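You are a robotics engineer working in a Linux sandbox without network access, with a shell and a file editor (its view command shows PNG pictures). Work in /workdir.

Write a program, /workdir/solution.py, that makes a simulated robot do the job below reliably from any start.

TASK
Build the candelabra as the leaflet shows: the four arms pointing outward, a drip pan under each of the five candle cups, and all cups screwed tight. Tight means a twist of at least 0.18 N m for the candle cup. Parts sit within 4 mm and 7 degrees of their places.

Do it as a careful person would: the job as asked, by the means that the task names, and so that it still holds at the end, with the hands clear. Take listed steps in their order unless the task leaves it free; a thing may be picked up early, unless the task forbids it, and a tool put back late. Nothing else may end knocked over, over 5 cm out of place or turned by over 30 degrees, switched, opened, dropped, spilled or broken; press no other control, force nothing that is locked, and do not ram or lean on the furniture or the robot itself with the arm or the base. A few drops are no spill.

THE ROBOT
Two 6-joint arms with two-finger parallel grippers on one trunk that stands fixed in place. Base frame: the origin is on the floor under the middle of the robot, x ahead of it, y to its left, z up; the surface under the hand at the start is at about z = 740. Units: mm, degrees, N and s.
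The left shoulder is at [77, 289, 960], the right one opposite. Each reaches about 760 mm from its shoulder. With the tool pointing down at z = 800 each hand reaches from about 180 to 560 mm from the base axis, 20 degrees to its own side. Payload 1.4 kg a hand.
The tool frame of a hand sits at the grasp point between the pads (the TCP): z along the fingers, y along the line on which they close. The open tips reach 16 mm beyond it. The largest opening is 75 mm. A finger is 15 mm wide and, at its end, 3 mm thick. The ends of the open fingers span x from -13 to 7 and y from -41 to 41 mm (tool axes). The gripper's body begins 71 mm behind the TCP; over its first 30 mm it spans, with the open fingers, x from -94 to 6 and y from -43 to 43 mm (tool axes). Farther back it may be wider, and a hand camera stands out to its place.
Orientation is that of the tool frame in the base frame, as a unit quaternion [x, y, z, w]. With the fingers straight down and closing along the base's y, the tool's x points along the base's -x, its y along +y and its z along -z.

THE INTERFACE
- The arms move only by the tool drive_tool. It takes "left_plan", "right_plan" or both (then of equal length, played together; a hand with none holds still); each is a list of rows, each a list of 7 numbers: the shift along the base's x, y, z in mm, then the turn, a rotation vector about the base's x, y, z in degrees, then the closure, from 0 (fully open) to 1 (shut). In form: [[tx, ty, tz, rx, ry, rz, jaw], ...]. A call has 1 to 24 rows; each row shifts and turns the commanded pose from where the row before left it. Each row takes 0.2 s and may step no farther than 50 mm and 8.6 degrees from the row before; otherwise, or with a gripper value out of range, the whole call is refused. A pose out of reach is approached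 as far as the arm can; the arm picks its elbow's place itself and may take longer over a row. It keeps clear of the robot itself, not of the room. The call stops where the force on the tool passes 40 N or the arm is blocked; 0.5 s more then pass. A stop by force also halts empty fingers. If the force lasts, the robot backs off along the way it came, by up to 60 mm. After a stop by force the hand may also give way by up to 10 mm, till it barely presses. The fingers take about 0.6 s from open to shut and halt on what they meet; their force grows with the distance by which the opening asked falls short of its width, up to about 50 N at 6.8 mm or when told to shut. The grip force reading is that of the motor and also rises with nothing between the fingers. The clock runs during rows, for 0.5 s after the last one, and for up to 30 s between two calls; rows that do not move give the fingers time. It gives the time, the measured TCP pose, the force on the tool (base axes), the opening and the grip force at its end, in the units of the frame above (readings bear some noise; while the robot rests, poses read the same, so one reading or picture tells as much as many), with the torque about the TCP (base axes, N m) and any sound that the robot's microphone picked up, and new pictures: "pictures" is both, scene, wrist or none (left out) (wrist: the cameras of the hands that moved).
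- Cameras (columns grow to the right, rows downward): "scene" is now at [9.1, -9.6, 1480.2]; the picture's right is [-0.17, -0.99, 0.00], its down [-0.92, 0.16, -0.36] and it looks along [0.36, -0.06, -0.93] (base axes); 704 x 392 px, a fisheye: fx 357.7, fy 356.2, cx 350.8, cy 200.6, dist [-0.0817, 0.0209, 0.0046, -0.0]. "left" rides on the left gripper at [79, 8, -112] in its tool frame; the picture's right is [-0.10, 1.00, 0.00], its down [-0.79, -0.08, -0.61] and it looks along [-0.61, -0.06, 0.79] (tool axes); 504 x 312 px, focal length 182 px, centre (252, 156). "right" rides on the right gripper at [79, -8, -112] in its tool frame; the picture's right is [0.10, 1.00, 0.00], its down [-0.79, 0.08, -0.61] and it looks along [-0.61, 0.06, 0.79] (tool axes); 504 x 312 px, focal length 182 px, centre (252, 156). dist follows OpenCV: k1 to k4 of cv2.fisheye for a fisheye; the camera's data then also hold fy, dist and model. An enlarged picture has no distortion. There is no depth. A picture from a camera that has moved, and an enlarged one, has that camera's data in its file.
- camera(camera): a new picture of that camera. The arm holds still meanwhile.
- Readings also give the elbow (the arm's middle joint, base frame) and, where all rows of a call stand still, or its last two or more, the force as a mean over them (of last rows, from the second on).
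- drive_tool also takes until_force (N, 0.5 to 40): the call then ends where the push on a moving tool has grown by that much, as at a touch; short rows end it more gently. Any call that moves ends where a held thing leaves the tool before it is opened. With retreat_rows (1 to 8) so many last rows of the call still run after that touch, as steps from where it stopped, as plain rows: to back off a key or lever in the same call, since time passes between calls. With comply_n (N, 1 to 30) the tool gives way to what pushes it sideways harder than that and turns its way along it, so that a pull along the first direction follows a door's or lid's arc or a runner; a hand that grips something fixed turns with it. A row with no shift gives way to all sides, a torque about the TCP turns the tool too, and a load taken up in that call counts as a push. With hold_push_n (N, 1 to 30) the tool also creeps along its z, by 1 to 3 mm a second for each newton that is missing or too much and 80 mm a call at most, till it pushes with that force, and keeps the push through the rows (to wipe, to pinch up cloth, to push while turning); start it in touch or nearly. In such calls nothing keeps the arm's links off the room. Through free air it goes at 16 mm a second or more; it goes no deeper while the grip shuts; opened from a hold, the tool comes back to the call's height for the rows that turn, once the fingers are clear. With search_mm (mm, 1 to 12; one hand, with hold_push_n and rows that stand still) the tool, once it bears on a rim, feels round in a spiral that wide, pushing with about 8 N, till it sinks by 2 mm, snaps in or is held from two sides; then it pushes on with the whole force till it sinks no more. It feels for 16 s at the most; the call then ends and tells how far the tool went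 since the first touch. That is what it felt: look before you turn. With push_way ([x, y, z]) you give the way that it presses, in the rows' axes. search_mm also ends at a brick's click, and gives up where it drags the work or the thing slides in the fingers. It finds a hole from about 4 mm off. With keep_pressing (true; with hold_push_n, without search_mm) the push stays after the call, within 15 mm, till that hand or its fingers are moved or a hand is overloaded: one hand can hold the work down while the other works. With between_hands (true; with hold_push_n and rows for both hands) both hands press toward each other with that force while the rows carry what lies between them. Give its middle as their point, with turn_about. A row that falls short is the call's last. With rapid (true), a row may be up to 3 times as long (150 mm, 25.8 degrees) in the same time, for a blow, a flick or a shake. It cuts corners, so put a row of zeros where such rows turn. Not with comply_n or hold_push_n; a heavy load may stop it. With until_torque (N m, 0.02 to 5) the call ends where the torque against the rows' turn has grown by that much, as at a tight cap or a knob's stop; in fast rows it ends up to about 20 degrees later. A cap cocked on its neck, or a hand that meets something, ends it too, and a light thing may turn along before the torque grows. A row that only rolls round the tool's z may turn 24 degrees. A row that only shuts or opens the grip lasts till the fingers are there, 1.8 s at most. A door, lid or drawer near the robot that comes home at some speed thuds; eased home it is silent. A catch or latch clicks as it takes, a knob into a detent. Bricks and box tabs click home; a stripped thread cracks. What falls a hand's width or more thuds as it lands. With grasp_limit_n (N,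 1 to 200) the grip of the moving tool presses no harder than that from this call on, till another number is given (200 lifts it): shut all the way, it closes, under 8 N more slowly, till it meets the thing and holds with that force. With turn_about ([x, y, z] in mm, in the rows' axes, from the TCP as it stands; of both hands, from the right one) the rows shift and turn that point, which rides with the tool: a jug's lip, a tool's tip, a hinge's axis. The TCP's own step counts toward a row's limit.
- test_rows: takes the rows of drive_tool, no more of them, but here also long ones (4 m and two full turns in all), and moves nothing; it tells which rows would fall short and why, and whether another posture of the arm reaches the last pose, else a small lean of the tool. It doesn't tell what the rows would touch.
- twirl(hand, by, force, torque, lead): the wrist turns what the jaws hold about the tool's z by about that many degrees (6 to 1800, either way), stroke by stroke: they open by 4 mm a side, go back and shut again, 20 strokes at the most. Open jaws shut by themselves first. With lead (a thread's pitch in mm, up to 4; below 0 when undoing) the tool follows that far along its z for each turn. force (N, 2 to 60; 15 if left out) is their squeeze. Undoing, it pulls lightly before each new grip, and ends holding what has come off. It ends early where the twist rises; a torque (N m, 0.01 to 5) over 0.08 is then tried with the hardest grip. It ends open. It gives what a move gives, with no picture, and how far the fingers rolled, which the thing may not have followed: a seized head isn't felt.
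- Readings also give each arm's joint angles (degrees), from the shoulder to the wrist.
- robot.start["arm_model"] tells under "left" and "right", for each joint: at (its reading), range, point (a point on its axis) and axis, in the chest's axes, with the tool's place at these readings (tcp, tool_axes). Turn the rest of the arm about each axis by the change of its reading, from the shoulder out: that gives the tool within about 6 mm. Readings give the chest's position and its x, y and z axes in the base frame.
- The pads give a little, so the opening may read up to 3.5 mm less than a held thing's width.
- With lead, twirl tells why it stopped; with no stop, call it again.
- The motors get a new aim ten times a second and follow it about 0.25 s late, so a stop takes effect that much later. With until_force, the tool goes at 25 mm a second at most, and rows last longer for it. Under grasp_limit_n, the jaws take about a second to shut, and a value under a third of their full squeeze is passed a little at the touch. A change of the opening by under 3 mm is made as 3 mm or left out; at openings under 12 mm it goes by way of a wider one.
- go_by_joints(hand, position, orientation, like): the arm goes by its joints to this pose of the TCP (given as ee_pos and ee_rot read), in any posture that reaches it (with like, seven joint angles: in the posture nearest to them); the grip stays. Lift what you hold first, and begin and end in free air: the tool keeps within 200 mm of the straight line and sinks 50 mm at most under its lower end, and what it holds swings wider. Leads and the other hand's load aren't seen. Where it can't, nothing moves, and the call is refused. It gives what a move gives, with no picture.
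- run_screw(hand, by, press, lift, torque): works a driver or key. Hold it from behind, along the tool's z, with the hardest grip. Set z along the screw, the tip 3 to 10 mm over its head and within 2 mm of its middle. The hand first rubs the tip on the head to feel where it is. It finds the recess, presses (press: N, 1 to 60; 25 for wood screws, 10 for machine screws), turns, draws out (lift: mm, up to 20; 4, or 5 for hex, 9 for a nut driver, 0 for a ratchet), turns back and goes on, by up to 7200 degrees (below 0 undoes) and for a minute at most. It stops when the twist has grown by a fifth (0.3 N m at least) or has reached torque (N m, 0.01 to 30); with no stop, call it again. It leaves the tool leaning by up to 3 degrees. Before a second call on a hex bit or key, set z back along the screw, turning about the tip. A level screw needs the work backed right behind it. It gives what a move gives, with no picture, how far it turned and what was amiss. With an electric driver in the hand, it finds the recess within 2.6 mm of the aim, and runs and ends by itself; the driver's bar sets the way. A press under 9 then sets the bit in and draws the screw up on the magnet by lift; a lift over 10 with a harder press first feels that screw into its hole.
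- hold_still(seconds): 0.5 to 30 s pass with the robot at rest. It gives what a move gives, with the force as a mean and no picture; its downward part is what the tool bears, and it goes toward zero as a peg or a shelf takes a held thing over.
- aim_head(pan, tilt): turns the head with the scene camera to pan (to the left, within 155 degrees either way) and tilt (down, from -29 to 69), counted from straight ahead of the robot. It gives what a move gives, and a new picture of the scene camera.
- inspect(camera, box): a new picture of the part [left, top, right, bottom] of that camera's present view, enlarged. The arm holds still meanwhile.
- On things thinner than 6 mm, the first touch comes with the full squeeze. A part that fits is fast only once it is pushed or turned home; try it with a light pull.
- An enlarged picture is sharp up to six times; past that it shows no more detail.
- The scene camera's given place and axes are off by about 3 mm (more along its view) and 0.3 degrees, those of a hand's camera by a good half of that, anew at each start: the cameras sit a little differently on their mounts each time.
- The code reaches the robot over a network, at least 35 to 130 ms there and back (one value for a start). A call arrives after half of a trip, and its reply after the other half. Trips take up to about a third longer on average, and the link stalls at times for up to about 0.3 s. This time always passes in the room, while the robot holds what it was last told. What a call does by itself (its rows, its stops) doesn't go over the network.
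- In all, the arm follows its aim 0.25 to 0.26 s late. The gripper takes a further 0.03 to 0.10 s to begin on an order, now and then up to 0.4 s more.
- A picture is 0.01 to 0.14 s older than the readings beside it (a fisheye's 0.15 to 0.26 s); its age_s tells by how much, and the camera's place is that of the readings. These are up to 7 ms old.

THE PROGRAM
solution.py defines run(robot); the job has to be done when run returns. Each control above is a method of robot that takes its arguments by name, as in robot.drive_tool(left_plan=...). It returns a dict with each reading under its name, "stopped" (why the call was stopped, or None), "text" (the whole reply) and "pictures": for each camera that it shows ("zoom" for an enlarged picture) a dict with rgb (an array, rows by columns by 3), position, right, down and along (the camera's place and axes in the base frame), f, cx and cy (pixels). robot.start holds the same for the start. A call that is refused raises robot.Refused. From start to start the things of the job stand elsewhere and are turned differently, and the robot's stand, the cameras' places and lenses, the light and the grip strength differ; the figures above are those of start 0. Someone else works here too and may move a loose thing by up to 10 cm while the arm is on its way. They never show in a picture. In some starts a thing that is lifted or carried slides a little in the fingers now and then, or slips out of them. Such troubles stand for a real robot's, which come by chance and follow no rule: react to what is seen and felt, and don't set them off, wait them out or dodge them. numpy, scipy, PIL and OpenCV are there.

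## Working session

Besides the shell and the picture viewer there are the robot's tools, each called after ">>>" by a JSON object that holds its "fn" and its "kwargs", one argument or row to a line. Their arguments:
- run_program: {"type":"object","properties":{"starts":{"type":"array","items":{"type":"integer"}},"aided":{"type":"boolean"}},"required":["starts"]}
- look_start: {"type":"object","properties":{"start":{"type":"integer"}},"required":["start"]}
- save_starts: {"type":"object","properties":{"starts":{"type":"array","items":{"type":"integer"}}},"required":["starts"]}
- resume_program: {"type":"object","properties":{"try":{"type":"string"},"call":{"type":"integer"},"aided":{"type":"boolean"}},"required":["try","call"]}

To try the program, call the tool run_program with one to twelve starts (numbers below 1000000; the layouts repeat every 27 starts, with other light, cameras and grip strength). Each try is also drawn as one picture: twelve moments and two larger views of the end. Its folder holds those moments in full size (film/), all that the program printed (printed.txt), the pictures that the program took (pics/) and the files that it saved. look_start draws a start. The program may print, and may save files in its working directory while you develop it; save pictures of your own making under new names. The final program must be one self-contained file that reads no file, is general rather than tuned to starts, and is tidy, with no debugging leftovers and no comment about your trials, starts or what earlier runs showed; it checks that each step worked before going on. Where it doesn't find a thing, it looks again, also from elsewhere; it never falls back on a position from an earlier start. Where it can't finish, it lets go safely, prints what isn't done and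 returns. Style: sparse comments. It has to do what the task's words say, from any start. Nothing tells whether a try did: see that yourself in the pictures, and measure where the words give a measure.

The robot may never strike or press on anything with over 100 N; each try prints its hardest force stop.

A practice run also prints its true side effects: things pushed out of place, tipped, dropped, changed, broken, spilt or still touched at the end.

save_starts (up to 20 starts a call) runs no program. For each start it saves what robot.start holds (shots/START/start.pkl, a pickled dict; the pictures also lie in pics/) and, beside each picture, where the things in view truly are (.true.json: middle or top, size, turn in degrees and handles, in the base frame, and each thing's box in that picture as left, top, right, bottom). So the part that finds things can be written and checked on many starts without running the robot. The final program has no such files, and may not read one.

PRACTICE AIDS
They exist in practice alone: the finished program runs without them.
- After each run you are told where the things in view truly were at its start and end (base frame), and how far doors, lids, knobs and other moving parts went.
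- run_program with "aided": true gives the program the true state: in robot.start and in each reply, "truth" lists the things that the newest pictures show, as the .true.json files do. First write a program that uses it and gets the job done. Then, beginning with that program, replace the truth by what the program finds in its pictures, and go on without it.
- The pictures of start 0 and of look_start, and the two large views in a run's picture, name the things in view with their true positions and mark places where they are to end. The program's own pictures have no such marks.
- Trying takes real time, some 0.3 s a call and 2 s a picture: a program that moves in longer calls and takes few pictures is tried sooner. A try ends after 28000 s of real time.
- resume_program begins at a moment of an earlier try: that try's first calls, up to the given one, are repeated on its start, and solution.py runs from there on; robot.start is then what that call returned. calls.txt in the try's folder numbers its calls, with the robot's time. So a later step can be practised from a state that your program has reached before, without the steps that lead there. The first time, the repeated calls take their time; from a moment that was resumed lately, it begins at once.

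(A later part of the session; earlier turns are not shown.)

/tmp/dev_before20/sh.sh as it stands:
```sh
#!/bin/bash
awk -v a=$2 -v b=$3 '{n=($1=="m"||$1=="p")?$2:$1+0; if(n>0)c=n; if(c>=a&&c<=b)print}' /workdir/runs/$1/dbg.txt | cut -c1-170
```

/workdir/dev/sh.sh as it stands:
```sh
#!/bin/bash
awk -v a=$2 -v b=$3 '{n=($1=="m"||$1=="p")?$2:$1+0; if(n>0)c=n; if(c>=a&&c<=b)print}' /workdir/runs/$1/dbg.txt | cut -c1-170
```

>>> {"fn": "run_program", "kwargs": {
  "starts": [93,120,110,84,96,99,117,71,73,81,82,85],
  "aided": true
}}

```text
start 93: the program ran to its end; ended at 1710 s after 1265 calls; force stops 0; side effects: none; picture: runs/028_start93/film.png
truly, at the start (base frame, mm): candelabra foot middle [480.0, 201.0, 830.0], turned -58.0 degrees; chased stem middle [292.0, 115.0, 762.0], turned -112.0 degrees; blue bead middle [526.0, 83.0, 749.0], turned 3.0 degrees; arm hub middle [307.0, 548.0, 753.0], turned -36.0 degrees; flanged neck middle [522.0, 415.0, 758.0], turned -148.0 degrees; scrolled arm middle [404.0, 600.0, 766.0], turned -62.0 degrees; drip pan middle [486.0, -70.0, 746.0], turned -58.0 degrees; scrolled arm middle [357.0, 207.0, 766.0], turned -96.0 degrees; drip pan middle [351.0, 307.0, 746.0], turned 32.0 degrees; scrolled arm middle [332.0, 436.0, 773.0], turned -178.0 degrees; drip pan middle [558.0, -233.0, 746.0], turned 57.0 degrees; scrolled arm middle [497.0, 535.0, 766.0], turned -13.0 degrees; drip pan middle [395.0, 8.0, 746.0], turned 87.0 degrees; drip pan middle [269.0, -74.0, 746.0], turned 57.0 degrees; candle cup middle [462.0, 2.0, 756.0], turned -97.0 degrees; candle cup middle [335.0, -48.0, 756.0], turned 178.0 degrees
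truly, at the end (base frame, mm): candelabra foot middle [366.0, 33.0, 830.0], turned -56.0 degrees; chased stem middle [367.0, 33.0, 796.0], turned -138.0 degrees; blue bead middle [367.0, 33.0, 828.0], turned 7.0 degrees; arm hub middle [367.0, 33.0, 850.0], turned -136.0 degrees; flanged neck middle [367.0, 33.0, 889.0], turned 136.0 degrees; scrolled arm middle [399.0, -2.0, 865.0], turned -48.0 degrees; drip pan middle [310.0, -18.0, 885.0], turned -38.0 degrees; scrolled arm middle [332.0, 1.0, 865.0], turned -138.0 degrees; drip pan middle [315.0, 89.0, 885.0], turned -5.0 degrees; scrolled arm middle [334.0, 68.0, 865.0], turned 133.0 degrees; drip pan middle [367.0, 33.0, 913.0], turned 91.0 degrees; scrolled arm middle [403.0, 64.0, 865.0], turned 39.0 degrees; drip pan middle [418.0, -24.0, 886.0], turned 71.0 degrees; drip pan middle [425.0, 83.0, 885.0], turned 68.0 degrees; candle cup middle [418.0, -24.0, 901.0], turned -111.0 degrees; candle cup middle [310.0, -18.0, 900.0], turned 165.0 degrees
calls 1265 clock 1710 6 troubles

start 120: the program ran to its end; ended at 1606 s after 1289 calls; force stops 0; side effects: none; picture: runs/028_start120/film.png
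truly, at the start (base frame, mm): candelabra foot middle [480.0, 201.0, 830.0], turned -58.0 degrees; chased stem middle [292.0, 115.0, 762.0], turned -112.0 degrees; blue bead middle [526.0, 83.0, 749.0], turned 3.0 degrees; arm hub middle [307.0, 548.0, 753.0], turned -36.0 degrees; flanged neck middle [522.0, 415.0, 758.0], turned -148.0 degrees; scrolled arm middle [404.0, 600.0, 766.0], turned -62.0 degrees; drip pan middle [486.0, -70.0, 746.0], turned -58.0 degrees; scrolled arm middle [357.0, 207.0, 766.0], turned -96.0 degrees; drip pan middle [351.0, 307.0, 746.0], turned 32.0 degrees; scrolled arm middle [332.0, 436.0, 773.0], turned -178.0 degrees; drip pan middle [558.0, -233.0, 746.0], turned 57.0 degrees; scrolled arm middle [497.0, 535.0, 766.0], turned -13.0 degrees; drip pan middle [395.0, 8.0, 746.0], turned 87.0 degrees; drip pan middle [269.0, -74.0, 746.0], turned 57.0 degrees; candle cup middle [462.0, 2.0, 756.0], turned -97.0 degrees; candle cup middle [335.0, -48.0, 756.0], turned 178.0 degrees
truly, at the end (base frame, mm): candelabra foot middle [367.0, 31.0, 830.0], turned -55.0 degrees; chased stem middle [367.0, 31.0, 796.0], turned -129.0 degrees; blue bead middle [367.0, 31.0, 828.0], turned 6.0 degrees; arm hub middle [367.0, 32.0, 850.0], turned -137.0 degrees; flanged neck middle [367.0, 31.0, 889.0], turned 136.0 degrees; scrolled arm middle [331.0, 0.0, 865.0], turned -139.0 degrees; drip pan middle [309.0, -19.0, 885.0], turned -29.0 degrees; scrolled arm middle [399.0, -4.0, 865.0], turned -49.0 degrees; drip pan middle [367.0, 31.0, 913.0], turned -7.0 degrees; scrolled arm middle [335.0, 67.0, 865.0], turned 132.0 degrees; drip pan middle [316.0, 88.0, 885.0], turned 80.0 degrees; scrolled arm middle [404.0, 62.0, 865.0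], turned 39.0 degrees; drip pan middle [418.0, -27.0, 886.0], turned 95.0 degrees; drip pan middle [426.0, 80.0, 885.0], turned 92.0 degrees; candle cup middle [315.0, 88.0, 900.0], turned -79.0 degrees; candle cup middle [309.0, -19.0, 900.0], turned 161.0 degrees
calls 1289 clock 1606 6 troubles

start 110: the program ran to its end; ended at 1446 s after 1108 calls; force stops 0; side effects: none; picture: runs/028_start110/film.png
truly, at the start (base frame, mm): candelabra foot middle [477.0, 169.0, 830.0], turned -102.0 degrees; chased stem middle [273.0, 504.0, 762.0], turned 178.0 degrees; blue bead middle [434.0, 481.0, 749.0], turned -46.0 degrees; arm hub middle [596.0, 473.0, 753.0], turned -68.0 degrees; flanged neck middle [531.0, 339.0, 758.0], turned 140.0 degrees; scrolled arm middle [329.0, 600.0, 766.0], turned -152.0 degrees; drip pan middle [228.0, 250.0, 746.0], turned 56.0 degrees; scrolled arm middle [277.0, 450.0, 766.0], turned 173.0 degrees; drip pan middle [476.0, -275.0, 746.0], turned 57.0 degrees; scrolled arm middle [372.0, 195.0, 766.0], turned -99.0 degrees; drip pan middle [264.0, 14.0, 746.0], turned -169.0 degrees; scrolled arm middle [306.0, 101.0, 766.0], turned 165.0 degrees; drip pan middle [512.0, -184.0, 746.0], turned -129.0 degrees; drip pan middle [386.0, 1.0, 746.0], turned -103.0 degrees; candle cup middle [495.0, -23.0, 756.0], turned -50.0 degrees; candle cup middle [348.0, 274.0, 756.0], turned -9.0 degrees
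truly, at the end (base frame, mm): candelabra foot middle [366.0, 29.0, 830.0], turned -101.0 degrees; chased stem middle [366.0, 29.0, 796.0], turned 149.0 degrees; blue bead middle [366.0, 29.0, 828.0], turned -113.0 degrees; arm hub middle [367.0, 29.0, 850.0], turned -137.0 degrees; flanged neck middle [367.0, 29.0, 889.0], turned 103.0 degrees; scrolled arm middle [402.0, 61.0, 865.0], turned 43.0 degrees; drip pan middle [423.0, 82.0, 885.0], turned 8.0 degrees; scrolled arm middle [334.0, 64.0, 865.0], turned 133.0 degrees; drip pan middle [417.0, -28.0, 886.0], turned 88.0 degrees; scrolled arm middle [399.0, -7.0, 865.0], turned -49.0 degrees; drip pan middle [367.0, 28.0, 913.0], turned 175.0 degrees; scrolled arm middle [331.0, -4.0, 865.0], turned -138.0 degrees; drip pan middle [310.0, -22.0, 885.0], turned -98.0 degrees; drip pan middle [314.0, 84.0, 885.0], turned -90.0 degrees; candle cup middle [417.0, -28.0, 901.0], turned -121.0 degrees; candle cup middle [366.0, 29.0, 928.0], turned -174.0 degrees
calls 1108 clock 1446 0 troubles

start 84: the program ran to its end; ended at 1676 s after 1311 calls; force stops 0; side effects: none; picture: runs/028_start84/film.png
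truly, at the start (base frame, mm): candelabra foot middle [481.0, 72.0, 830.0], turned -94.0 degrees; chased stem middle [473.0, 435.0, 762.0], turned 102.0 degrees; blue bead middle [393.0, 366.0, 749.0], turned 43.0 degrees; arm hub middle [659.0, 371.0, 753.0], turned -22.0 degrees; flanged neck middle [525.0, 194.0, 758.0], turned -108.0 degrees; scrolled arm middle [524.0, 283.0, 766.0], turned -165.0 degrees; drip pan middle [351.0, 5.0, 746.0], turned -121.0 degrees; scrolled arm middle [331.0, 262.0, 772.0], turned 90.0 degrees; drip pan middle [280.0, -178.0, 746.0], turned -4.0 degrees; scrolled arm middle [298.0, 135.0, 766.0], turned 167.0 degrees; drip pan middle [367.0, -113.0, 746.0], turned 178.0 degrees; scrolled arm middle [438.0, 233.0, 766.0], turned -92.0 degrees; drip pan middle [460.0, -34.0, 746.0], turned -170.0 degrees; drip pan middle [381.0, -209.0, 746.0], turned 94.0 degrees; candle cup middle [258.0, -247.0, 756.0], turned 80.0 degrees; candle cup middle [525.0, -149.0, 756.0], turned -65.0 degrees
truly, at the end (base frame, mm): candelabra foot middle [364.0, -3.0, 830.0], turned -96.0 degrees; chased stem middle [364.0, -3.0, 796.0], turned 47.0 degrees; blue bead middle [364.0, -3.0, 828.0], turned 5.0 degrees; arm hub middle [364.0, -4.0, 850.0], turned -48.0 degrees; flanged neck middle [364.0, -4.0, 889.0], turned -101.0 degrees; scrolled arm middle [333.0, 32.0, 865.0], turned 130.0 degrees; drip pan middle [314.0, 55.0, 885.0], turned -106.0 degrees; scrolled arm middle [396.0, -40.0, 865.0], turned -48.0 degrees; drip pan middle [423.0, 44.0, 885.0], turned 51.0 degrees; scrolled arm middle [401.0, 27.0, 865.0], turned 38.0 degrees; drip pan middle [306.0, -53.0, 886.0], turned -172.0 degrees; scrolled arm middle [328.0, -35.0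, 865.0], turned -140.0 degrees; drip pan middle [364.0, -4.0, 913.0], turned -159.0 degrees; drip pan middle [416.0, -62.0, 885.0], turned 125.0 degrees; candle cup middle [424.0, 45.0, 900.0], turned 101.0 degrees; candle cup middle [416.0, -61.0, 900.0], turned -64.0 degrees
calls 1311 clock 1676 7 troubles

start 96: the program ran to its end; ended at 265 s after 225 calls; force stops 0; side effects: none; picture: runs/028_start96/film.png
truly, at the start (base frame, mm): candelabra foot middle [510.0, 75.0, 830.0], turned 93.0 degrees; chased stem middle [567.0, -52.0, 762.0], turned -5.0 degrees; blue bead middle [730.0, 275.0, 749.0], turned 146.0 degrees; arm hub middle [588.0, 243.0, 753.0], turned 141.0 degrees; flanged neck middle [452.0, 303.0, 758.0], turned 81.0 degrees; scrolled arm middle [372.0, 315.0, 766.0], turned -142.0 degrees; drip pan middle [381.0, 108.0, 746.0], turned -34.0 degrees; scrolled arm middle [650.0, 50.0, 766.0], turned 63.0 degrees; drip pan middle [677.0, -273.0, 746.0], turned -2.0 degrees; scrolled arm middle [438.0, 409.0, 766.0], turned 123.0 degrees; drip pan middle [382.0, -132.0, 746.0], turned -2.0 degrees; scrolled arm middle [511.0, 212.0, 772.0], turned 90.0 degrees; drip pan middle [478.0, -149.0, 746.0], turned 60.0 degrees; drip pan middle [628.0, -145.0, 746.0], turned -146.0 degrees; candle cup middle [664.0, -375.0, 756.0], turned 116.0 degrees; candle cup middle [565.0, -391.0, 756.0], turned -88.0 degrees
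truly, at the end (base frame, mm): candelabra foot middle [376.0, 15.0, 830.0], turned 92.0 degrees; chased stem middle [375.0, 15.0, 796.0], turned -14.0 degrees; blue bead middle [730.0, 275.0, 749.0], turned 146.0 degrees; arm hub middle [366.0, 400.0, 753.0], turned 161.0 degrees; flanged neck middle [452.0, 303.0, 758.0], turned 81.0 degrees; scrolled arm middle [372.0, 315.0, 766.0], turned -142.0 degrees; drip pan middle [385.0, 519.0, 746.0], turned 34.0 degrees; scrolled arm middle [650.0, 50.0, 766.0], turned 63.0 degrees; drip pan middle [677.0, -273.0, 746.0], turned -2.0 degrees; scrolled arm middle [438.0, 409.0, 766.0], turned 123.0 degrees; drip pan middle [382.0, -132.0, 746.0], turned -2.0 degrees; scrolled arm middle [511.0, 212.0, 772.0], turned 90.0 degrees; drip pan middle [478.0, -149.0, 746.0], turned 60.0 degrees; drip pan middle [628.0, -145.0, 746.0], turned -146.0 degrees; candle cup middle [664.0, -375.0, 756.0], turned 116.0 degrees; candle cup middle [565.0, -391.0, 756.0], turned -88.0 degrees
calls 225 clock 265 8 troubles

start 99: the program ran to its end; ended at 1533 s after 1154 calls; force stops 0; side effects: none; picture: runs/028_start99/film.png
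truly, at the start (base frame, mm): candelabra foot middle [467.0, 30.0, 830.0], turned 176.0 degrees; chased stem middle [610.0, 266.0, 762.0], turned -143.0 degrees; blue bead middle [599.0, 91.0, 749.0], turned 167.0 degrees; arm hub middle [636.0, 372.0, 753.0], turned 119.0 degrees; flanged neck middle [505.0, 364.0, 758.0], turned 23.0 degrees; scrolled arm middle [423.0, 131.0, 766.0], turned 21.0 degrees; drip pan middle [317.0, -26.0, 746.0], turned 5.0 degrees; scrolled arm middle [395.0, 287.0, 773.0], turned -148.0 degrees; drip pan middle [301.0, -242.0, 746.0], turned 150.0 degrees; scrolled arm middle [322.0, 85.0, 766.0], turned 49.0 degrees; drip pan middle [453.0, -405.0, 746.0], turned -168.0 degrees; scrolled arm middle [569.0, 218.0, 766.0], turned -3.0 degrees; drip pan middle [444.0, -224.0, 746.0], turned -23.0 degrees; drip pan middle [607.0, -388.0, 746.0], turned 29.0 degrees; candle cup middle [460.0, -122.0, 756.0], turned 50.0 degrees; candle cup middle [573.0, -69.0, 756.0], turned -29.0 degrees
truly, at the end (base frame, mm): candelabra foot middle [401.0, 12.0, 830.0], turned 169.0 degrees; chased stem middle [401.0, 13.0, 796.0], turned 82.0 degrees; blue bead middle [401.0, 13.0, 828.0], turned 180.0 degrees; arm hub middle [401.0, 13.0, 850.0], turned 44.0 degrees; flanged neck middle [402.0, 12.0, 889.0], turned -24.0 degrees; scrolled arm middle [433.0, -23.0, 865.0], turned -49.0 degrees; drip pan middle [402.0, 12.0, 913.0], turned 10.0 degrees; scrolled arm middle [369.0, 48.0, 865.0], turned 131.0 degrees; drip pan middle [458.0, 66.0, 885.0], turned -176.0 degrees; scrolled arm middle [436.0, 46.0, 865.0], turned 43.0 degrees; drip pan middle [453.0, -45.0, 885.0], turned -119.0 degrees; scrolled arm middle [366.0, -20.0,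 865.0], turned -138.0 degrees; drip pan middle [345.0, -40.0, 886.0], turned 9.0 degrees; drip pan middle [351.0, 71.0, 885.0], turned 77.0 degrees; candle cup middle [457.0, 66.0, 900.0], turned -1.0 degrees; candle cup middle [452.0, -45.0, 900.0], turned -50.0 degrees
calls 1154 clock 1533 2 troubles

start 117: the program ran to its end; ended at 1508 s after 1125 calls; force stops 0; side effects: none; picture: runs/028_start117/film.png
truly, at the start (base frame, mm): candelabra foot middle [489.0, 32.0, 830.0], turned 0.0 degrees; chased stem middle [315.0, 191.0, 762.0], turned 34.0 degrees; blue bead middle [580.0, 184.0, 749.0], turned 8.0 degrees; arm hub middle [672.0, 452.0, 753.0], turned -170.0 degrees; flanged neck middle [582.0, 370.0, 758.0], turned 60.0 degrees; scrolled arm middle [500.0, 432.0, 766.0], turned 138.0 degrees; drip pan middle [593.0, 72.0, 746.0], turned 167.0 degrees; scrolled arm middle [491.0, 521.0, 766.0], turned 132.0 degrees; drip pan middle [470.0, -249.0, 746.0], turned -13.0 degrees; scrolled arm middle [323.0, 234.0, 747.0], turned 169.0 degrees; drip pan middle [325.0, 61.0, 746.0], turned 13.0 degrees; scrolled arm middle [438.0, 347.0, 773.0], turned -36.0 degrees; drip pan middle [453.0, 182.0, 746.0], turned 149.0 degrees; drip pan middle [570.0, -149.0, 746.0], turned 129.0 degrees; candle cup middle [328.0, -129.0, 756.0], turned -79.0 degrees; candle cup middle [389.0, 170.0, 756.0], turned -6.0 degrees
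truly, at the end (base frame, mm): candelabra foot middle [383.0, 20.0, 830.0], turned -23.0 degrees; chased stem middle [384.0, 20.0, 796.0], turned -7.0 degrees; blue bead middle [383.0, 20.0, 828.0], turned -28.0 degrees; arm hub middle [383.0, 20.0, 850.0], turned 123.0 degrees; flanged neck middle [384.0, 20.0, 889.0], turned 3.0 degrees; scrolled arm middle [359.0, 61.0, 865.0], turned 121.0 degrees; drip pan middle [449.0, 59.0, 885.0], turned 137.0 degrees; scrolled arm middle [424.0, 45.0, 865.0], turned 30.0 degrees; drip pan middle [424.0, -46.0, 885.0], turned 18.0 degrees; scrolled arm middle [343.0, -5.0, 865.0], turned -149.0 degrees; drip pan middle [384.0, 19.0, 913.0], turned -2.0 degrees; scrolled arm middle [409.0, -21.0, 865.0], turned -59.0 degrees; drip pan middle [318.0, -20.0, 886.0], turned 110.0 degrees; drip pan middle [344.0, 85.0, 885.0], turned 162.0 degrees; candle cup middle [383.0, 20.0, 928.0], turned 145.0 degrees; candle cup middle [344.0, 86.0, 900.0], turned -63.0 degrees
calls 1125 clock 1508 1 troubles

start 71: the program ran to its end; ended at 1409 s after 1038 calls; force stops 0; side effects: none; picture: runs/028_start71/film.png
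truly, at the start (base frame, mm): candelabra foot middle [531.0, -15.0, 830.0], turned -13.0 degrees; chased stem middle [627.0, 106.0, 762.0], turned 163.0 degrees; blue bead middle [513.0, 252.0, 749.0], turned 152.0 degrees; arm hub middle [642.0, -19.0, 753.0], turned 11.0 degrees; flanged neck middle [604.0, 258.0, 758.0], turned -134.0 degrees; scrolled arm middle [453.0, 415.0, 766.0], turned 6.0 degrees; drip pan middle [524.0, -429.0, 746.0], turned -60.0 degrees; scrolled arm middle [471.0, 349.0, 766.0], turned 88.0 degrees; drip pan middle [588.0, -230.0, 746.0], turned 57.0 degrees; scrolled arm middle [493.0, -172.0, 766.0], turned -46.0 degrees; drip pan middle [438.0, -389.0, 746.0], turned -118.0 degrees; scrolled arm middle [411.0, 323.0, 766.0], turned -83.0 degrees; drip pan middle [379.0, -228.0, 746.0], turned -107.0 degrees; drip pan middle [406.0, 13.0, 746.0], turned 61.0 degrees; candle cup middle [376.0, -66.0, 756.0], turned -54.0 degrees; candle cup middle [474.0, -316.0, 756.0], turned 85.0 degrees
truly, at the end (base frame, mm): candelabra foot middle [394.0, 4.0, 830.0], turned -16.0 degrees; chased stem middle [394.0, 4.0, 796.0], turned 141.0 degrees; blue bead middle [394.0, 4.0, 828.0], turned 111.0 degrees; arm hub middle [394.0, 4.0, 850.0], turned 39.0 degrees; flanged neck middle [394.0, 4.0, 889.0], turned -155.0 degrees; scrolled arm middle [424.0, -34.0, 865.0], turned -53.0 degrees; drip pan middle [335.0, -45.0, 886.0], turned -10.0 degrees; scrolled arm middle [357.0, -26.0, 865.0], turned -141.0 degrees; drip pan middle [456.0, 49.0, 885.0], turned 83.0 degrees; scrolled arm middle [433.0, 32.0, 865.0], turned 36.0 degrees; drip pan middle [440.0, -57.0, 886.0], turned -80.0 degrees; scrolled arm middle [365.0, 42.0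, 865.0], turned 127.0 degrees; drip pan middle [349.0, 65.0, 886.0], turned -80.0 degrees; drip pan middle [394.0, 3.0, 913.0], turned 59.0 degrees; candle cup middle [348.0, 65.0, 901.0], turned -29.0 degrees; candle cup middle [441.0, -57.0, 901.0], turned 98.0 degrees
calls 1038 clock 1408 1 troubles

start 73: the program ran to its end; ended at 1427 s after 1091 calls; force stops 0; side effects: none; picture: runs/028_start73/film.png
truly, at the start (base frame, mm): candelabra foot middle [592.0, -10.0, 830.0], turned -92.0 degrees; chased stem middle [518.0, -194.0, 762.0], turned -134.0 degrees; blue bead middle [652.0, 365.0, 749.0], turned 2.0 degrees; arm hub middle [398.0, 65.0, 753.0], turned -61.0 degrees; flanged neck middle [481.0, 306.0, 758.0], turned 32.0 degrees; scrolled arm middle [530.0, 123.0, 766.0], turned -8.0 degrees; drip pan middle [473.0, 41.0, 746.0], turned -93.0 degrees; scrolled arm middle [437.0, -155.0, 766.0], turned 7.0 degrees; drip pan middle [436.0, -270.0, 746.0], turned 152.0 degrees; scrolled arm middle [696.0, 289.0, 766.0], turned 154.0 degrees; drip pan middle [400.0, -384.0, 746.0], turned 96.0 degrees; scrolled arm middle [562.0, 421.0, 766.0], turned 20.0 degrees; drip pan middle [589.0, -138.0, 746.0], turned -49.0 degrees; drip pan middle [712.0, -300.0, 746.0], turned 133.0 degrees; candle cup middle [545.0, -283.0, 756.0], turned 16.0 degrees; candle cup middle [627.0, -210.0, 756.0], turned 38.0 degrees
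truly, at the end (base frame, mm): candelabra foot middle [395.0, 6.0, 830.0], turned -91.0 degrees; chased stem middle [395.0, 5.0, 796.0], turned -125.0 degrees; blue bead middle [395.0, 6.0, 828.0], turned -49.0 degrees; arm hub middle [395.0, 5.0, 850.0], turned -51.0 degrees; flanged neck middle [395.0, 5.0, 889.0], turned -9.0 degrees; scrolled arm middle [424.0, -33.0, 865.0], turned -54.0 degrees; drip pan middle [455.0, 53.0, 885.0], turned -73.0 degrees; scrolled arm middle [433.0, 36.0, 865.0], turned 39.0 degrees; drip pan middle [335.0, -42.0, 886.0], turned -171.0 degrees; scrolled arm middle [367.0, 44.0, 865.0], turned 126.0 degrees; drip pan middle [394.0, 5.0, 913.0], turned 145.0 degrees; scrolled arm middle [357.0, -24.0, 865.0], turned -143.0 degrees; drip pan middle [441.0, -56.0, 885.0], turned -34.0 degrees; drip pan middle [350.0, 68.0, 885.0], turned 151.0 degrees; candle cup middle [350.0, 68.0, 900.0], turned 69.0 degrees; candle cup middle [455.0, 54.0, 900.0], turned 62.0 degrees
calls 1091 clock 1427 0 troubles

start 81: the program ran to its end; ended at 1465 s after 1138 calls; force stops 0; side effects: none; picture: runs/028_start81/film.png
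truly, at the start (base frame, mm): candelabra foot middle [499.0, 8.0, 830.0], turned -80.0 degrees; chased stem middle [501.0, 292.0, 762.0], turned 85.0 degrees; blue bead middle [353.0, 26.0, 749.0], turned 118.0 degrees; arm hub middle [615.0, 312.0, 753.0], turned 19.0 degrees; flanged neck middle [321.0, 112.0, 758.0], turned -18.0 degrees; scrolled arm middle [510.0, 131.0, 766.0], turned 48.0 degrees; drip pan middle [410.0, -184.0, 746.0], turned -93.0 degrees; scrolled arm middle [292.0, 217.0, 766.0], turned -91.0 degrees; drip pan middle [333.0, -146.0, 746.0], turned -94.0 degrees; scrolled arm middle [369.0, 349.0, 766.0], turned 91.0 degrees; drip pan middle [349.0, -363.0, 746.0], turned -25.0 degrees; scrolled arm middle [432.0, 279.0, 766.0], turned 2.0 degrees; drip pan middle [538.0, -139.0, 746.0], turned -68.0 degrees; drip pan middle [442.0, -301.0, 746.0], turned 140.0 degrees; candle cup middle [583.0, -273.0, 756.0], turned 173.0 degrees; candle cup middle [600.0, 16.0, 756.0], turned 60.0 degrees
truly, at the end (base frame, mm): candelabra foot middle [355.0, -33.0, 830.0], turned -82.0 degrees; chased stem middle [355.0, -33.0, 796.0], turned 26.0 degrees; blue bead middle [355.0, -33.0, 828.0], turned 117.0 degrees; arm hub middle [355.0, -33.0, 850.0], turned -45.0 degrees; flanged neck middle [354.0, -33.0, 889.0], turned -18.0 degrees; scrolled arm middle [388.0, -67.0, 865.0], turned -47.0 degrees; drip pan middle [301.0, -87.0, 886.0], turned -80.0 degrees; scrolled arm middle [321.0, -66.0, 865.0], turned -136.0 degrees; drip pan middle [410.0, 22.0, 886.0], turned -80.0 degrees; scrolled arm middle [322.0, 2.0, 865.0], turned 133.0 degrees; drip pan middle [407.0, -90.0, 885.0], turned 53.0 degrees; scrolled arm middle [389.0, 1.0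, 865.0], turned 45.0 degrees; drip pan middle [302.0, 24.0, 885.0], turned -20.0 degrees; drip pan middle [355.0, -33.0, 913.0], turned 179.0 degrees; candle cup middle [408.0, -89.0, 900.0], turned 160.0 degrees; candle cup middle [300.0, -86.0, 900.0], turned 0.0 degrees
calls 1138 clock 1465 4 troubles

start 82: the program ran to its end; ended at 1370 s after 1062 calls; force stops 0; side effects: none; picture: runs/028_start82/film.png
truly, at the start (base frame, mm): candelabra foot middle [505.0, 25.0, 830.0], turned 0.0 degrees; chased stem middle [538.0, 130.0, 762.0], turned -108.0 degrees; blue bead middle [552.0, 376.0, 749.0], turned 165.0 degrees; arm hub middle [521.0, 294.0, 753.0], turned 102.0 degrees; flanged neck middle [354.0, 375.0, 758.0], turned -109.0 degrees; scrolled arm middle [490.0, 148.0, 766.0], turned 89.0 degrees; drip pan middle [481.0, -149.0, 746.0], turned 165.0 degrees; scrolled arm middle [442.0, 294.0, 766.0], turned -34.0 degrees; drip pan middle [299.0, -115.0, 746.0], turned -30.0 degrees; scrolled arm middle [623.0, 329.0, 766.0], turned -46.0 degrees; drip pan middle [359.0, -222.0, 746.0], turned 16.0 degrees; scrolled arm middle [249.0, 269.0, 766.0], turned 97.0 degrees; drip pan middle [389.0, -51.0, 746.0], turned -154.0 degrees; drip pan middle [296.0, 31.0, 746.0], turned -96.0 degrees; candle cup middle [292.0, -307.0, 756.0], turned 89.0 degrees; candle cup middle [516.0, -310.0, 756.0], turned -90.0 degrees
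truly, at the end (base frame, mm): candelabra foot middle [383.0, 16.0, 830.0], turned 2.0 degrees; chased stem middle [383.0, 15.0, 796.0], turned -132.0 degrees; blue bead middle [383.0, 15.0, 828.0], turned 110.0 degrees; arm hub middle [384.0, 16.0, 850.0], turned 45.0 degrees; flanged neck middle [383.0, 15.0, 889.0], turned 175.0 degrees; scrolled arm middle [351.0, 51.0, 865.0], turned 133.0 degrees; drip pan middle [383.0, 15.0, 913.0], turned -171.0 degrees; scrolled arm middle [349.0, -18.0, 865.0], turned -136.0 degrees; drip pan middle [443.0, 66.0, 885.0], turned 21.0 degrees; scrolled arm middle [416.0, -20.0, 865.0], turned -48.0 degrees; drip pan middle [329.0, -39.0, 885.0], turned 50.0 degrees; scrolled arm middle [420.0, 47.0, 865.0], turned 40.0 degrees; drip pan middle [435.0, -41.0, 885.0], turned -160.0 degrees; drip pan middle [332.0, 72.0, 886.0], turned -91.0 degrees; candle cup middle [329.0, -38.0, 900.0], turned 141.0 degrees; candle cup middle [383.0, 16.0, 928.0], turned -165.0 degrees
calls 1062 clock 1370 0 troubles

start 85: the program ran to its end; ended at 1382 s after 1029 calls; force stops 0; side effects: none; picture: runs/028_start85/film.png
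truly, at the start (base frame, mm): candelabra foot middle [460.0, -115.0, 830.0], turned -105.0 degrees; chased stem middle [584.0, 302.0, 762.0], turned -124.0 degrees; blue bead middle [521.0, 257.0, 749.0], turned 40.0 degrees; arm hub middle [536.0, 185.0, 753.0], turned 33.0 degrees; flanged neck middle [263.0, -31.0, 758.0], turned -15.0 degrees; scrolled arm middle [252.0, -188.0, 766.0], turned -58.0 degrees; drip pan middle [391.0, 14.0, 746.0], turned 167.0 degrees; scrolled arm middle [440.0, 227.0, 766.0], turned -95.0 degrees; drip pan middle [268.0, -505.0, 746.0], turned 174.0 degrees; scrolled arm middle [369.0, 237.0, 766.0], turned 89.0 degrees; drip pan middle [287.0, -372.0, 746.0], turned 35.0 degrees; scrolled arm middle [443.0, 315.0, 766.0], turned -138.0 degrees; drip pan middle [328.0, -113.0, 746.0], turned 154.0 degrees; drip pan middle [587.0, -421.0, 746.0], turned -135.0 degrees; candle cup middle [331.0, -183.0, 756.0], turned 132.0 degrees; candle cup middle [535.0, -343.0, 756.0], turned -32.0 degrees
truly, at the end (base frame, mm): candelabra foot middle [368.0, -24.0, 830.0], turned -106.0 degrees; chased stem middle [368.0, -24.0, 796.0], turned -146.0 degrees; blue bead middle [368.0, -23.0, 828.0], turned 19.0 degrees; arm hub middle [368.0, -23.0, 850.0], turned -41.0 degrees; flanged neck middle [368.0, -24.0, 889.0], turned 4.0 degrees; scrolled arm middle [336.0, -59.0, 865.0], turned -132.0 degrees; drip pan middle [368.0, -25.0, 913.0], turned 164.0 degrees; scrolled arm middle [404.0, -55.0, 865.0], turned -41.0 degrees; drip pan middle [311.0, 29.0, 885.0], turned -80.0 degrees; scrolled arm middle [333.0, 9.0, 865.0], turned 137.0 degrees; drip pan middle [316.0, -80.0, 886.0], turned 122.0 degrees; scrolled arm middle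 [400.0, 13.0, 865.0], turned 49.0 degrees; drip pan middle [418.0, 35.0, 885.0], turned 156.0 degrees; drip pan middle [426.0, -74.0, 885.0], turned -87.0 degrees; candle cup middle [312.0, 30.0, 900.0], turned 120.0 degrees; candle cup middle [419.0, 35.0, 900.0], turned -7.0 degrees
calls 1029 clock 1382 0 troubles
```

```bash
cd /workdir/runs; for d in 028_*; do echo "== $d: $(cat $d/printed.txt | tr '\n' ' ' | cut -c1-200) $(grep -c 'Not done' $d/dbg.txt)"; grep -E 'TROUBLE|Not done|not parked|STOP.*passed|HEARD' $d/dbg.txt | grep -v 'as much as was asked' | cut -c1-170; done
```

```text
== 028_start110: calls 1108 clock 1446 0 troubles  0
== 028_start117: calls 1125 clock 1508 1 troubles  0
75 t98 TROUBLE the foot was not in its place ['advance', 'mount', 'insert', 'insert', 'watch']
== 028_start120: calls 1289 clock 1606 6 troubles  0
411 t462 TROUBLE the arm stuck in the rack ['advance', 'pick', 'pick']
441 t500 TROUBLE the arm stuck in the rack ['advance', 'pick', 'pick']
471 t536 TROUBLE the arm stuck in the rack ['advance', 'pick', 'pick']
501 t572 TROUBLE the arm stuck in the rack ['advance', 'pick', 'pick']
534 t610 TROUBLE the arm stuck in the rack ['advance', 'pick', 'pick']
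636 t716 TROUBLE the pan slipped ['advance', 'pick', 'pick', 'check_hold']
== 028_start71: calls 1038 clock 1408 1 troubles  0
155 t189 TROUBLE the hub was not in its place ['advance', 'pick', 'pick', 'take', 'take', 'sight_loose']
== 028_start73: calls 1091 clock 1427 0 troubles  0
== 028_start81: calls 1138 clock 1465 4 troubles  0
211 t247 TROUBLE the arm slipped ['advance', 'pick', 'pick', 'check_hold']
390 t467 TROUBLE the neck was not in its place ['advance', 'pick', 'pick', 'take', 'take', 'sight_loose']
577 t698 TROUBLE a move was stopped ['advance', 'mount', 'insert', 'insert', 'travel', 'travel', 'run_along']
639 t762 TROUBLE the pan slipped ['advance', 'pick', 'pick', 'check_hold']
== 028_start82: calls 1062 clock 1370 0 troubles  0
== 028_start84: calls 1311 clock 1676 7 troubles  0
58 t61 TROUBLE a move was stopped ['bring_foot', 'clear_away', 'put_down', 'put_down', 'travel', 'travel', 'run_along']
157 t197 TROUBLE a move was stopped ['advance', 'mount', 'insert', 'insert', 'travel', 'travel', 'run_along']
295 t351 TROUBLE the arm slipped ['advance', 'pick', 'pick', 'check_hold']
494 t602 TROUBLE the neck slipped ['advance', 'pick', 'pick', 'check_hold']
517 t633 TROUBLE a move was stopped ['advance', 'mount', 'insert', 'insert', 'travel', 'travel', 'run_along']
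720 t872 TROUBLE the pan slipped ['advance', 'pick', 'pick', 'check_hold']
722 t875 TROUBLE in recover the pan slipped ['recover', 'empty', 'put_down', 'put_down']
785 t951 TROUBLE a move was stopped ['advance', 'mount', 'insert', 'insert', 'travel', 'travel', 'run_along']
== 028_start85: calls 1029 clock 1382 0 troubles  0
== 028_start93: calls 1265 clock 1710 6 troubles  0
134 t168 TROUBLE the foot was not in its place ['bring_foot', 'take', 'take', 'sight_loose']
436 t569 TROUBLE the arm stuck in the rack ['advance', 'pick', 'pick']
466 t608 TROUBLE the arm stuck in the rack ['advance', 'pick', 'pick']
496 t646 TROUBLE the arm stuck in the rack ['advance', 'pick', 'pick']
526 t685 TROUBLE the arm stuck in the rack ['advance', 'pick', 'pick']
556 t723 TROUBLE the arm stuck in the rack ['advance', 'pick', 'pick']
== 028_start96: calls 225 clock 265 8 troubles  1
158 t198 TROUBLE the bead could not be taken ['advance', 'choose', 'make_room']
169 t210 TROUBLE the bead could not be taken ['advance', 'choose', 'make_room']
178 t217 TROUBLE the bead could not be taken ['advance', 'choose', 'make_room']
187 t224 TROUBLE the bead could not be taken ['advance', 'choose', 'make_room']
196 t231 TROUBLE the bead could not be taken ['advance', 'choose', 'make_room']
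205 t238 TROUBLE the bead could not be taken ['advance', 'choose', 'make_room']
214 t246 TROUBLE the bead could not be taken ['advance', 'choose', 'make_room']
223 t253 TROUBLE the bead could not be taken ['advance', 'choose', 'make_room']
Not done: the bead could not be taken. Still to be fitted: 1 bead, 1 hub, 4 arm, 1 neck, 5 pan, 5 cup.
== 028_start99: calls 1154 clock 1533 2 troubles  0
   HEARD 91 thud
91 t123 TROUBLE a move was stopped ['advance', 'mount', 'insert', 'insert', 'travel', 'travel', 'run_along']
988 t1306 TROUBLE a stroke was stopped ['advance', 'screw', 'drive', 'drive']
```

```bash
cd /workdir/dev; grep -nE '^[0-9]+ t[0-9]+ (TAKE|INSERT|TROUBLE|PUT|site|stock|SHOVE|CONFIRM|RACKED)' /workdir/runs/028_start96/dbg.txt | cut -c1-200; ./sh.sh 028_start96 95 140
```

```text
27:13 t8 stock [('bead', 731, 275, 749, 1.0), ('hub', 589, 243, 753, 1.0), ('cup', 408, 33, 757, 1.0), ('cup', 461, -24, 757, 1.0), ('rack', 451, 210, 749, 1.0), ('cup', 563, -392, 757, 1.0), ('cup', 
46:29 t23 site [375.  15. 740.] [array([ 1. , -1.4,  0.6, -1.7,  0.8, -3.2]), array([ 0.2, -0.8,  0.4, -0.7,  1.2, -0.7])]
47:29 t23 TAKE cup [410.  32. 756.] 1.00 right lean 10 head 31 cost 4.6 open 45
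59:38 t37 PUT cup
72:49 t50 TAKE cup [464. -25. 756.] 1.00 right lean 15 head 30 cost 4.8 open 45
84:57 t59 PUT cup
97:68 t72 TAKE pan [384. 106. 746.] 1.00 left lean 15 head -39 cost 5.3 open 64
112:77 t87 PUT pan
125:88 t101 TAKE foot [513.  73. 830.] 1.00 right lean 40 head 33 cost 1.8 open 22
141:100 t124 TAKE stem [569. -54. 762.] 1.00 left lean 45 head -39 cost 5.9 open 46
154:109 t143 INSERT stem [379.  14. 774.]
195:138 t168 TAKE hub [592. 241. 753.] 1.00 left lean 20 head -9 cost 6.8 open 62
208:147 t184 PUT hub
221:158 t198 SHOVE bead [734. 273. 749.] 1.00
222:158 t198 TROUBLE the bead could not be taken ['advance', 'choose', 'make_room']
246:169 t210 stock [('bead', 734, 273, 749, 1.0), ('hub', 369, 400, 753, 1.0), ('cup', 411, -239, 757, 1.0), ('cup', 471, -320, 757, 1.0), ('rack', 454, 209, 749, 1.0), ('cup', 565, -393, 757, 1.0), (
247:169 t210 SHOVE bead [734. 273. 749.] 1.00
248:169 t210 TROUBLE the bead could not be taken ['advance', 'choose', 'make_room']
268:178 t217 stock [('bead', 733, 273, 749, 1.0), ('hub', 369, 400, 753, 1.0), ('cup', 411, -239, 757, 1.0), ('cup', 471, -319, 757, 1.0), ('rack', 454, 208, 749, 1.0), ('cup', 565, -393, 757, 1.0), (
269:178 t217 SHOVE bead [733. 273. 749.] 1.00
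270:178 t217 TROUBLE the bead could not be taken ['advance', 'choose', 'make_room']
290:187 t224 stock [('bead', 733, 273, 749, 1.0), ('hub', 369, 400, 753, 1.0), ('cup', 411, -239, 757, 1.0), ('cup', 471, -319, 757, 1.0), ('rack', 454, 208, 749, 1.0), ('cup', 565, -393, 757, 1.0), (
291:187 t224 SHOVE bead [733. 273. 749.] 1.00
292:187 t224 TROUBLE the bead could not be taken ['advance', 'choose', 'make_room']
312:196 t231 stock [('bead', 733, 273, 749, 1.0), ('hub', 369, 400, 753, 1.0), ('cup', 411, -239, 757, 1.0), ('cup', 471, -319, 757, 1.0), ('rack', 454, 208, 749, 1.0), ('cup', 565, -393, 756, 1.0), (
313:196 t231 SHOVE bead [733. 273. 749.] 1.00
314:196 t231 TROUBLE the bead could not be taken ['advance', 'choose', 'make_room']
334:205 t238 stock [('bead', 733, 273, 749, 1.0), ('hub', 369, 399, 753, 1.0), ('cup', 411, -239, 757, 1.0), ('cup', 471, -319, 757, 1.0), ('rack', 454, 208, 749, 1.0), ('cup', 565, -393, 756, 1.0), (
335:205 t238 SHOVE bead [733. 273. 749.] 1.00
336:205 t238 TROUBLE the bead could not be taken ['advance', 'choose', 'make_room']
356:214 t246 stock [('bead', 733, 273, 749, 1.0), ('hub', 369, 399, 753, 1.0), ('cup', 411, -239, 757, 1.0), ('cup', 471, -319, 757, 1.0), ('rack', 454, 208, 749, 1.0), ('cup', 565, -393, 756, 1.0), (
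357:214 t246 SHOVE bead [733. 273. 749.] 1.00
358:214 t246 TROUBLE the bead could not be taken ['advance', 'choose', 'make_room']
378:223 t253 stock [('bead', 733, 273, 749, 1.0), ('hub', 369, 399, 753, 1.0), ('cup', 411, -239, 757, 1.0), ('cup', 471, -319, 757, 1.0), ('rack', 454, 208, 749, 1.0), ('cup', 565, -393, 756, 1.0), (
379:223 t253 SHOVE bead [733. 273. 749.] 1.00
380:223 t253 TROUBLE the bead could not be taken ['advance', 'choose', 'make_room']
     p 95 r 2 [508.4  69.9 855.2] st [ 0.2  0.  -0.2] F [-1.4 -0.9 -0.6] T -0.02 w 5.3 el 71
95 t115   width 5.3 5.6 [-1.4 -0.9 -0.6]
     p 96 r 23 [372.1  11.5 856.2] st [-1.9 -1.  -1.2] F [-0.2 -1.7  6.9] T -0.06 w 5.3 el 117
     p 97 r 1 [372.5  11.4 856.1] st [-0.2  0.1 -1.2] F [-3.2 -4.4  3.8] T 0.0 w 5.3 el 117
     p 98 r 2 [373.2  11.1 856.6] st [-0.9  0.4 -1.7] F [-0.4 -0.1  0.5] T -0.02 w 30.1 el 117
     p 99 r 4 [372.5  12.1 903.4] st [-0.2 -0.5  1.5] F [-0.4  0.3 -0.3] T 0.0 w 30.1 el 111
     m 100 right foot q0.85 n73 [ 0.21 -0.99  1.6 ] [ 0.5  -0.17 -0.76] 
100 t124 TAKE stem [569. -54. 762.] 1.00 left lean 45 head -39 cost 5.9 open 46
     travel left [544. -33. 825.]
     post right [ -45. -256.  245.]
     p 101 r 21 [ 334.8 -242.5  986.5] st [-1.3 -0.   0.5] F [ 0.2 -0.1  0.1] T 0.0 w 75.0 el 126
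     p 102 l 23 [542.3 -33.2 826.1] st [ 1.7 -0.8 -1.3] F [-2.9  2.   0.4] T -0.04 w 46.7 el 79
     m 103 left stem q0.83 n57 [-0.49 -0.47 -2.17] [-0.36  0.41  1.51] 
     p 104 l 5 [558.9 -45.1 780.4] st [ 1.  -0.9 -0.9] F [-0.3  0.6  0.5] T -0.01 w 46.7 el 73
     m 105 left stem q0.82 n82 [-0.86 -1.77  0.  ] [-0.46 -0.04  2.17] 
     p 106 l 4 [564.2 -49.9 762.2] st [ 0.9 -1.  -0.4] F [-2.1  0.8  0.4] T -0.02 w 46.7 el 69
     p 107 l 2 [564.6 -50.2 762.4] st [ 0.5 -0.7 -0.6] F [-0.4  0.7  0.7] T 0.03 w 28.1 el 69
107 t141   width 28.1 30.4 [-0.4  0.7  0.7]
     p 108 l 7 [541.2 -31.8 818.6] st [ 3.6 -2.6  5.2] F [ 1.8 -2.3 -2.3] T 0.01 w 28.1 el 79
     m 109 left stem q0.76 n68 [-0.01  0.18 -0.26] [ 0.06  0.97 -0.41] 
109 t143 INSERT stem [379.  14. 774.]
     travel left [374.  19. 973.]
     p 111 l 26 [374.2  20.1 973.2] st [ 3.1 -3.7  4.4] F [ 1.4 -0.4 -0.4] T -0.02 w 28.1 el 112 off [  0.07   0.59 176.67]
     m 112 left stem q0.74 n65 [ 0.14 -0.12 -0.04] [ 0.25  0.14 -0.99] 
     m 113 right foot q0.83 n97 [-0.09 -2.41 -1.98] [-0.18  0.18  0.02] 
     m 114 left foot q0.95 n51 [-1.16 -0.95  1.27] [-0.56  0.42 -0.12] 
     m 115 left foot q0.93 n39 [-0.63  0.52  0.72] [-0.19  0.06 -0.14] 
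     p 116 l 3 [373.2  18.6 951.5] st [ 3.9 -3.4  2.5] F [ 0.2  0.2 -1.5] T 0.01 w 28.1 el 116 off [ -0.62  -0.3  154.96]
     m 117 left stem q0.75 n66 [ 0.03 -0.01 -0.02] [ 0.02  0.02 -1.25] 
     m 118 left stem q0.83 n42 [ 0.26 -0.21 -0.  ] [-0.02  0.01 -0.52] 
     m 118 left foot q0.95 n22 [-0.26  0.02  0.  ] [-0.08  0.01  0.04] 
     m 119 right stem q0.64 n4 [-0.04  0.39 -0.67] [-0.11 -0.17 -0.  ] BAD
     m 119 right foot q0.93 n22 [ 0.06  0.37 -0.48] [0.11 0.05 0.67] 
     m 120 scene stem q0.00 n0 [0. 0. 0.] [0. 0. 0.] BAD
     m 120 scene foot q0.87 n113 [-1.69 -1.34  1.6 ] [ 0.09 -0.25 -0.77] 
120 t151   measure [  0.75 155.14   0.14] [ -0.68  -0.09 155.14] sd [1.04 1.23 0.86] F [ 0.2  0.2 -1.5] w 28.1
     p 121 l 1 [374.1  18.4 944.5] st [ 3.4 -3.8  3.6] F [ 0.4 -0.3 -1.7] T -0.02 w 28.1 el 117 off [  0.63   0.37 147.93]
     p 122 l 1 [373.9  17.5 942.8] st [ 3.3 -3.2  3.6] F [ 0.5  0.7 -0.9] T -0.02 w 28.1 el 117 off [  0.39  -0.53 146.23]
     p 123 l 1 [373.5  18.  941.3] st [ 3.5 -3.5  3.4] F [-0.7 -0.1 -1.9] T 0.02 w 28.1 el 117 off [  0.07   0.14 144.71]
     p 124 l 1 [373.9  17.7 940.3] st [ 3.1 -3.3  2.7] F [ 0.2  0.9 -0.8] T -0.03 w 28.1 el 117 off [  0.39  -0.17 143.68]
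     p 125 l 1 [373.6  17.7 938.7] st [ 3.2 -3.1  2.6] F [ 0.8 -0.1  0.1] T 0.0 w 28.1 el 118 off [  0.06  -0.16 142.07]
     p 126 l 1 [373.1  17.2 936.3] st [ 3.7 -2.5  3.3] F [ 2.  -1.3 -1.1] T -0.01 w 28.1 el 118 off [ -0.35  -0.72 139.71]
     m 127 left stem q0.81 n47 [ 0.21 -0.21 -0.  ] [ 0.01 -0.09 -0.56] 
     m 127 left foot q0.93 n20 [-0.44  0.12  0.11] [-0.05  0.01  0.04] 
     m 128 right stem q0.66 n14 [-0.56  0.68 -0.95] [-0.06 -0.42  0.04] 
     m 128 right foot q0.89 n18 [ 0.08 -0.13  0.03] [0.01 0.01 0.22] 
128 t156   measure [  0.6  139.22   0.27] [ -0.51  -0.23 139.22] sd [0.26 0.43 0.52] F [ 2.  -1.3 -1.1] w 28.1
     p 129 l 19 [374.6  17.9 844. ] st [ 2.1 -2.9  3. ] F [ 1.9 -1.4 -0.7] T 0.03 w 28.1 el 129 off [ 1.18  0.15 47.49]
     p 130 l 1 [374.   17.2 842.4] st [ 1.8 -2.5  2.9] F [-1.1 -0.8  0.3] T 0.02 w 28.1 el 130 off [ 0.58 -0.55 45.9 ]
     p 131 l 1 [373.7  17.  840.6] st [ 1.4 -2.1  3. ] F [ 0.9 -0.3 -1. ] T 0.0 w 28.1 el 130 off [ 0.35 -0.83 44.15]
     p 132 l 1 [374.2  17.6 839.2] st [ 0.5 -2.4  2.6] F [-0.2  0.7  1. ] T 0.04 w 28.1 el 130 off [ 0.79 -0.21 42.79]
     p 133 l 1 [373.6  17.3 837.6] st [ 0.4 -2.2  2.5] F [ 1.9 -1.4 -0.4] T 0.01 w 28.1 el 130 off [ 0.16 -0.5  41.18]
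     p 134 l 1 [373.3  16.8 836.7] st [ 0.3 -1.6  1.9] F [ 0.  -0.6 -1. ] T -0.01 w 28.1 el 130 off [-0.12 -0.91 40.27]
134 t165   inserted [ 0.08 40.3   0.47] [ 0.  -0.6 -1. ]
     p 135 l 2 [373.1  16.8 836.9] st [ 0.5 -1.2  1.8] F [0.9 1.  0.4] T 0.01 w 46.0 el 130
     p 136 l 7 [372.8  15.6 946.6] st [ 0.9 -0.   2.3] F [ 1.   0.  -0.7] T -0.01 w 46.0 el 117
     m 137 left stem q0.98 n5 [ 0.06  0.18 -0.12] [ 0.03 -0.01 -0.01] 
     m 137 left foot q0.94 n43 [-0.02  0.29 -0.3 ] [-0.24  0.11  0.11] 
     m 138 right stem q0.79 n33 [-0.41 -0.58 -0.04] [-0.11  0.07 -0.57] 
     m 138 right foot q0.86 n60 [0.1  0.23 0.1 ] [-0.01  0.05  0.47] 
138 t168   measure [ 0.1  -0.39  0.08] [-0.09 -0.05 -0.39] sd [0.48 0.68 0.42] F [ 1.   0.  -0.7] w 46.0
138 t168 TAKE hub [592. 241. 753.] 1.00 left lean 20 head -9 cost 6.8 open 62
     travel left [575. 244. 824.]
     p 140 l 27 [575.6 243.3 826.7] st [ 1.2  0.1 -0.2] F [-4.2  0.4  0.5] T -0.02 w 62.1 el 61
```

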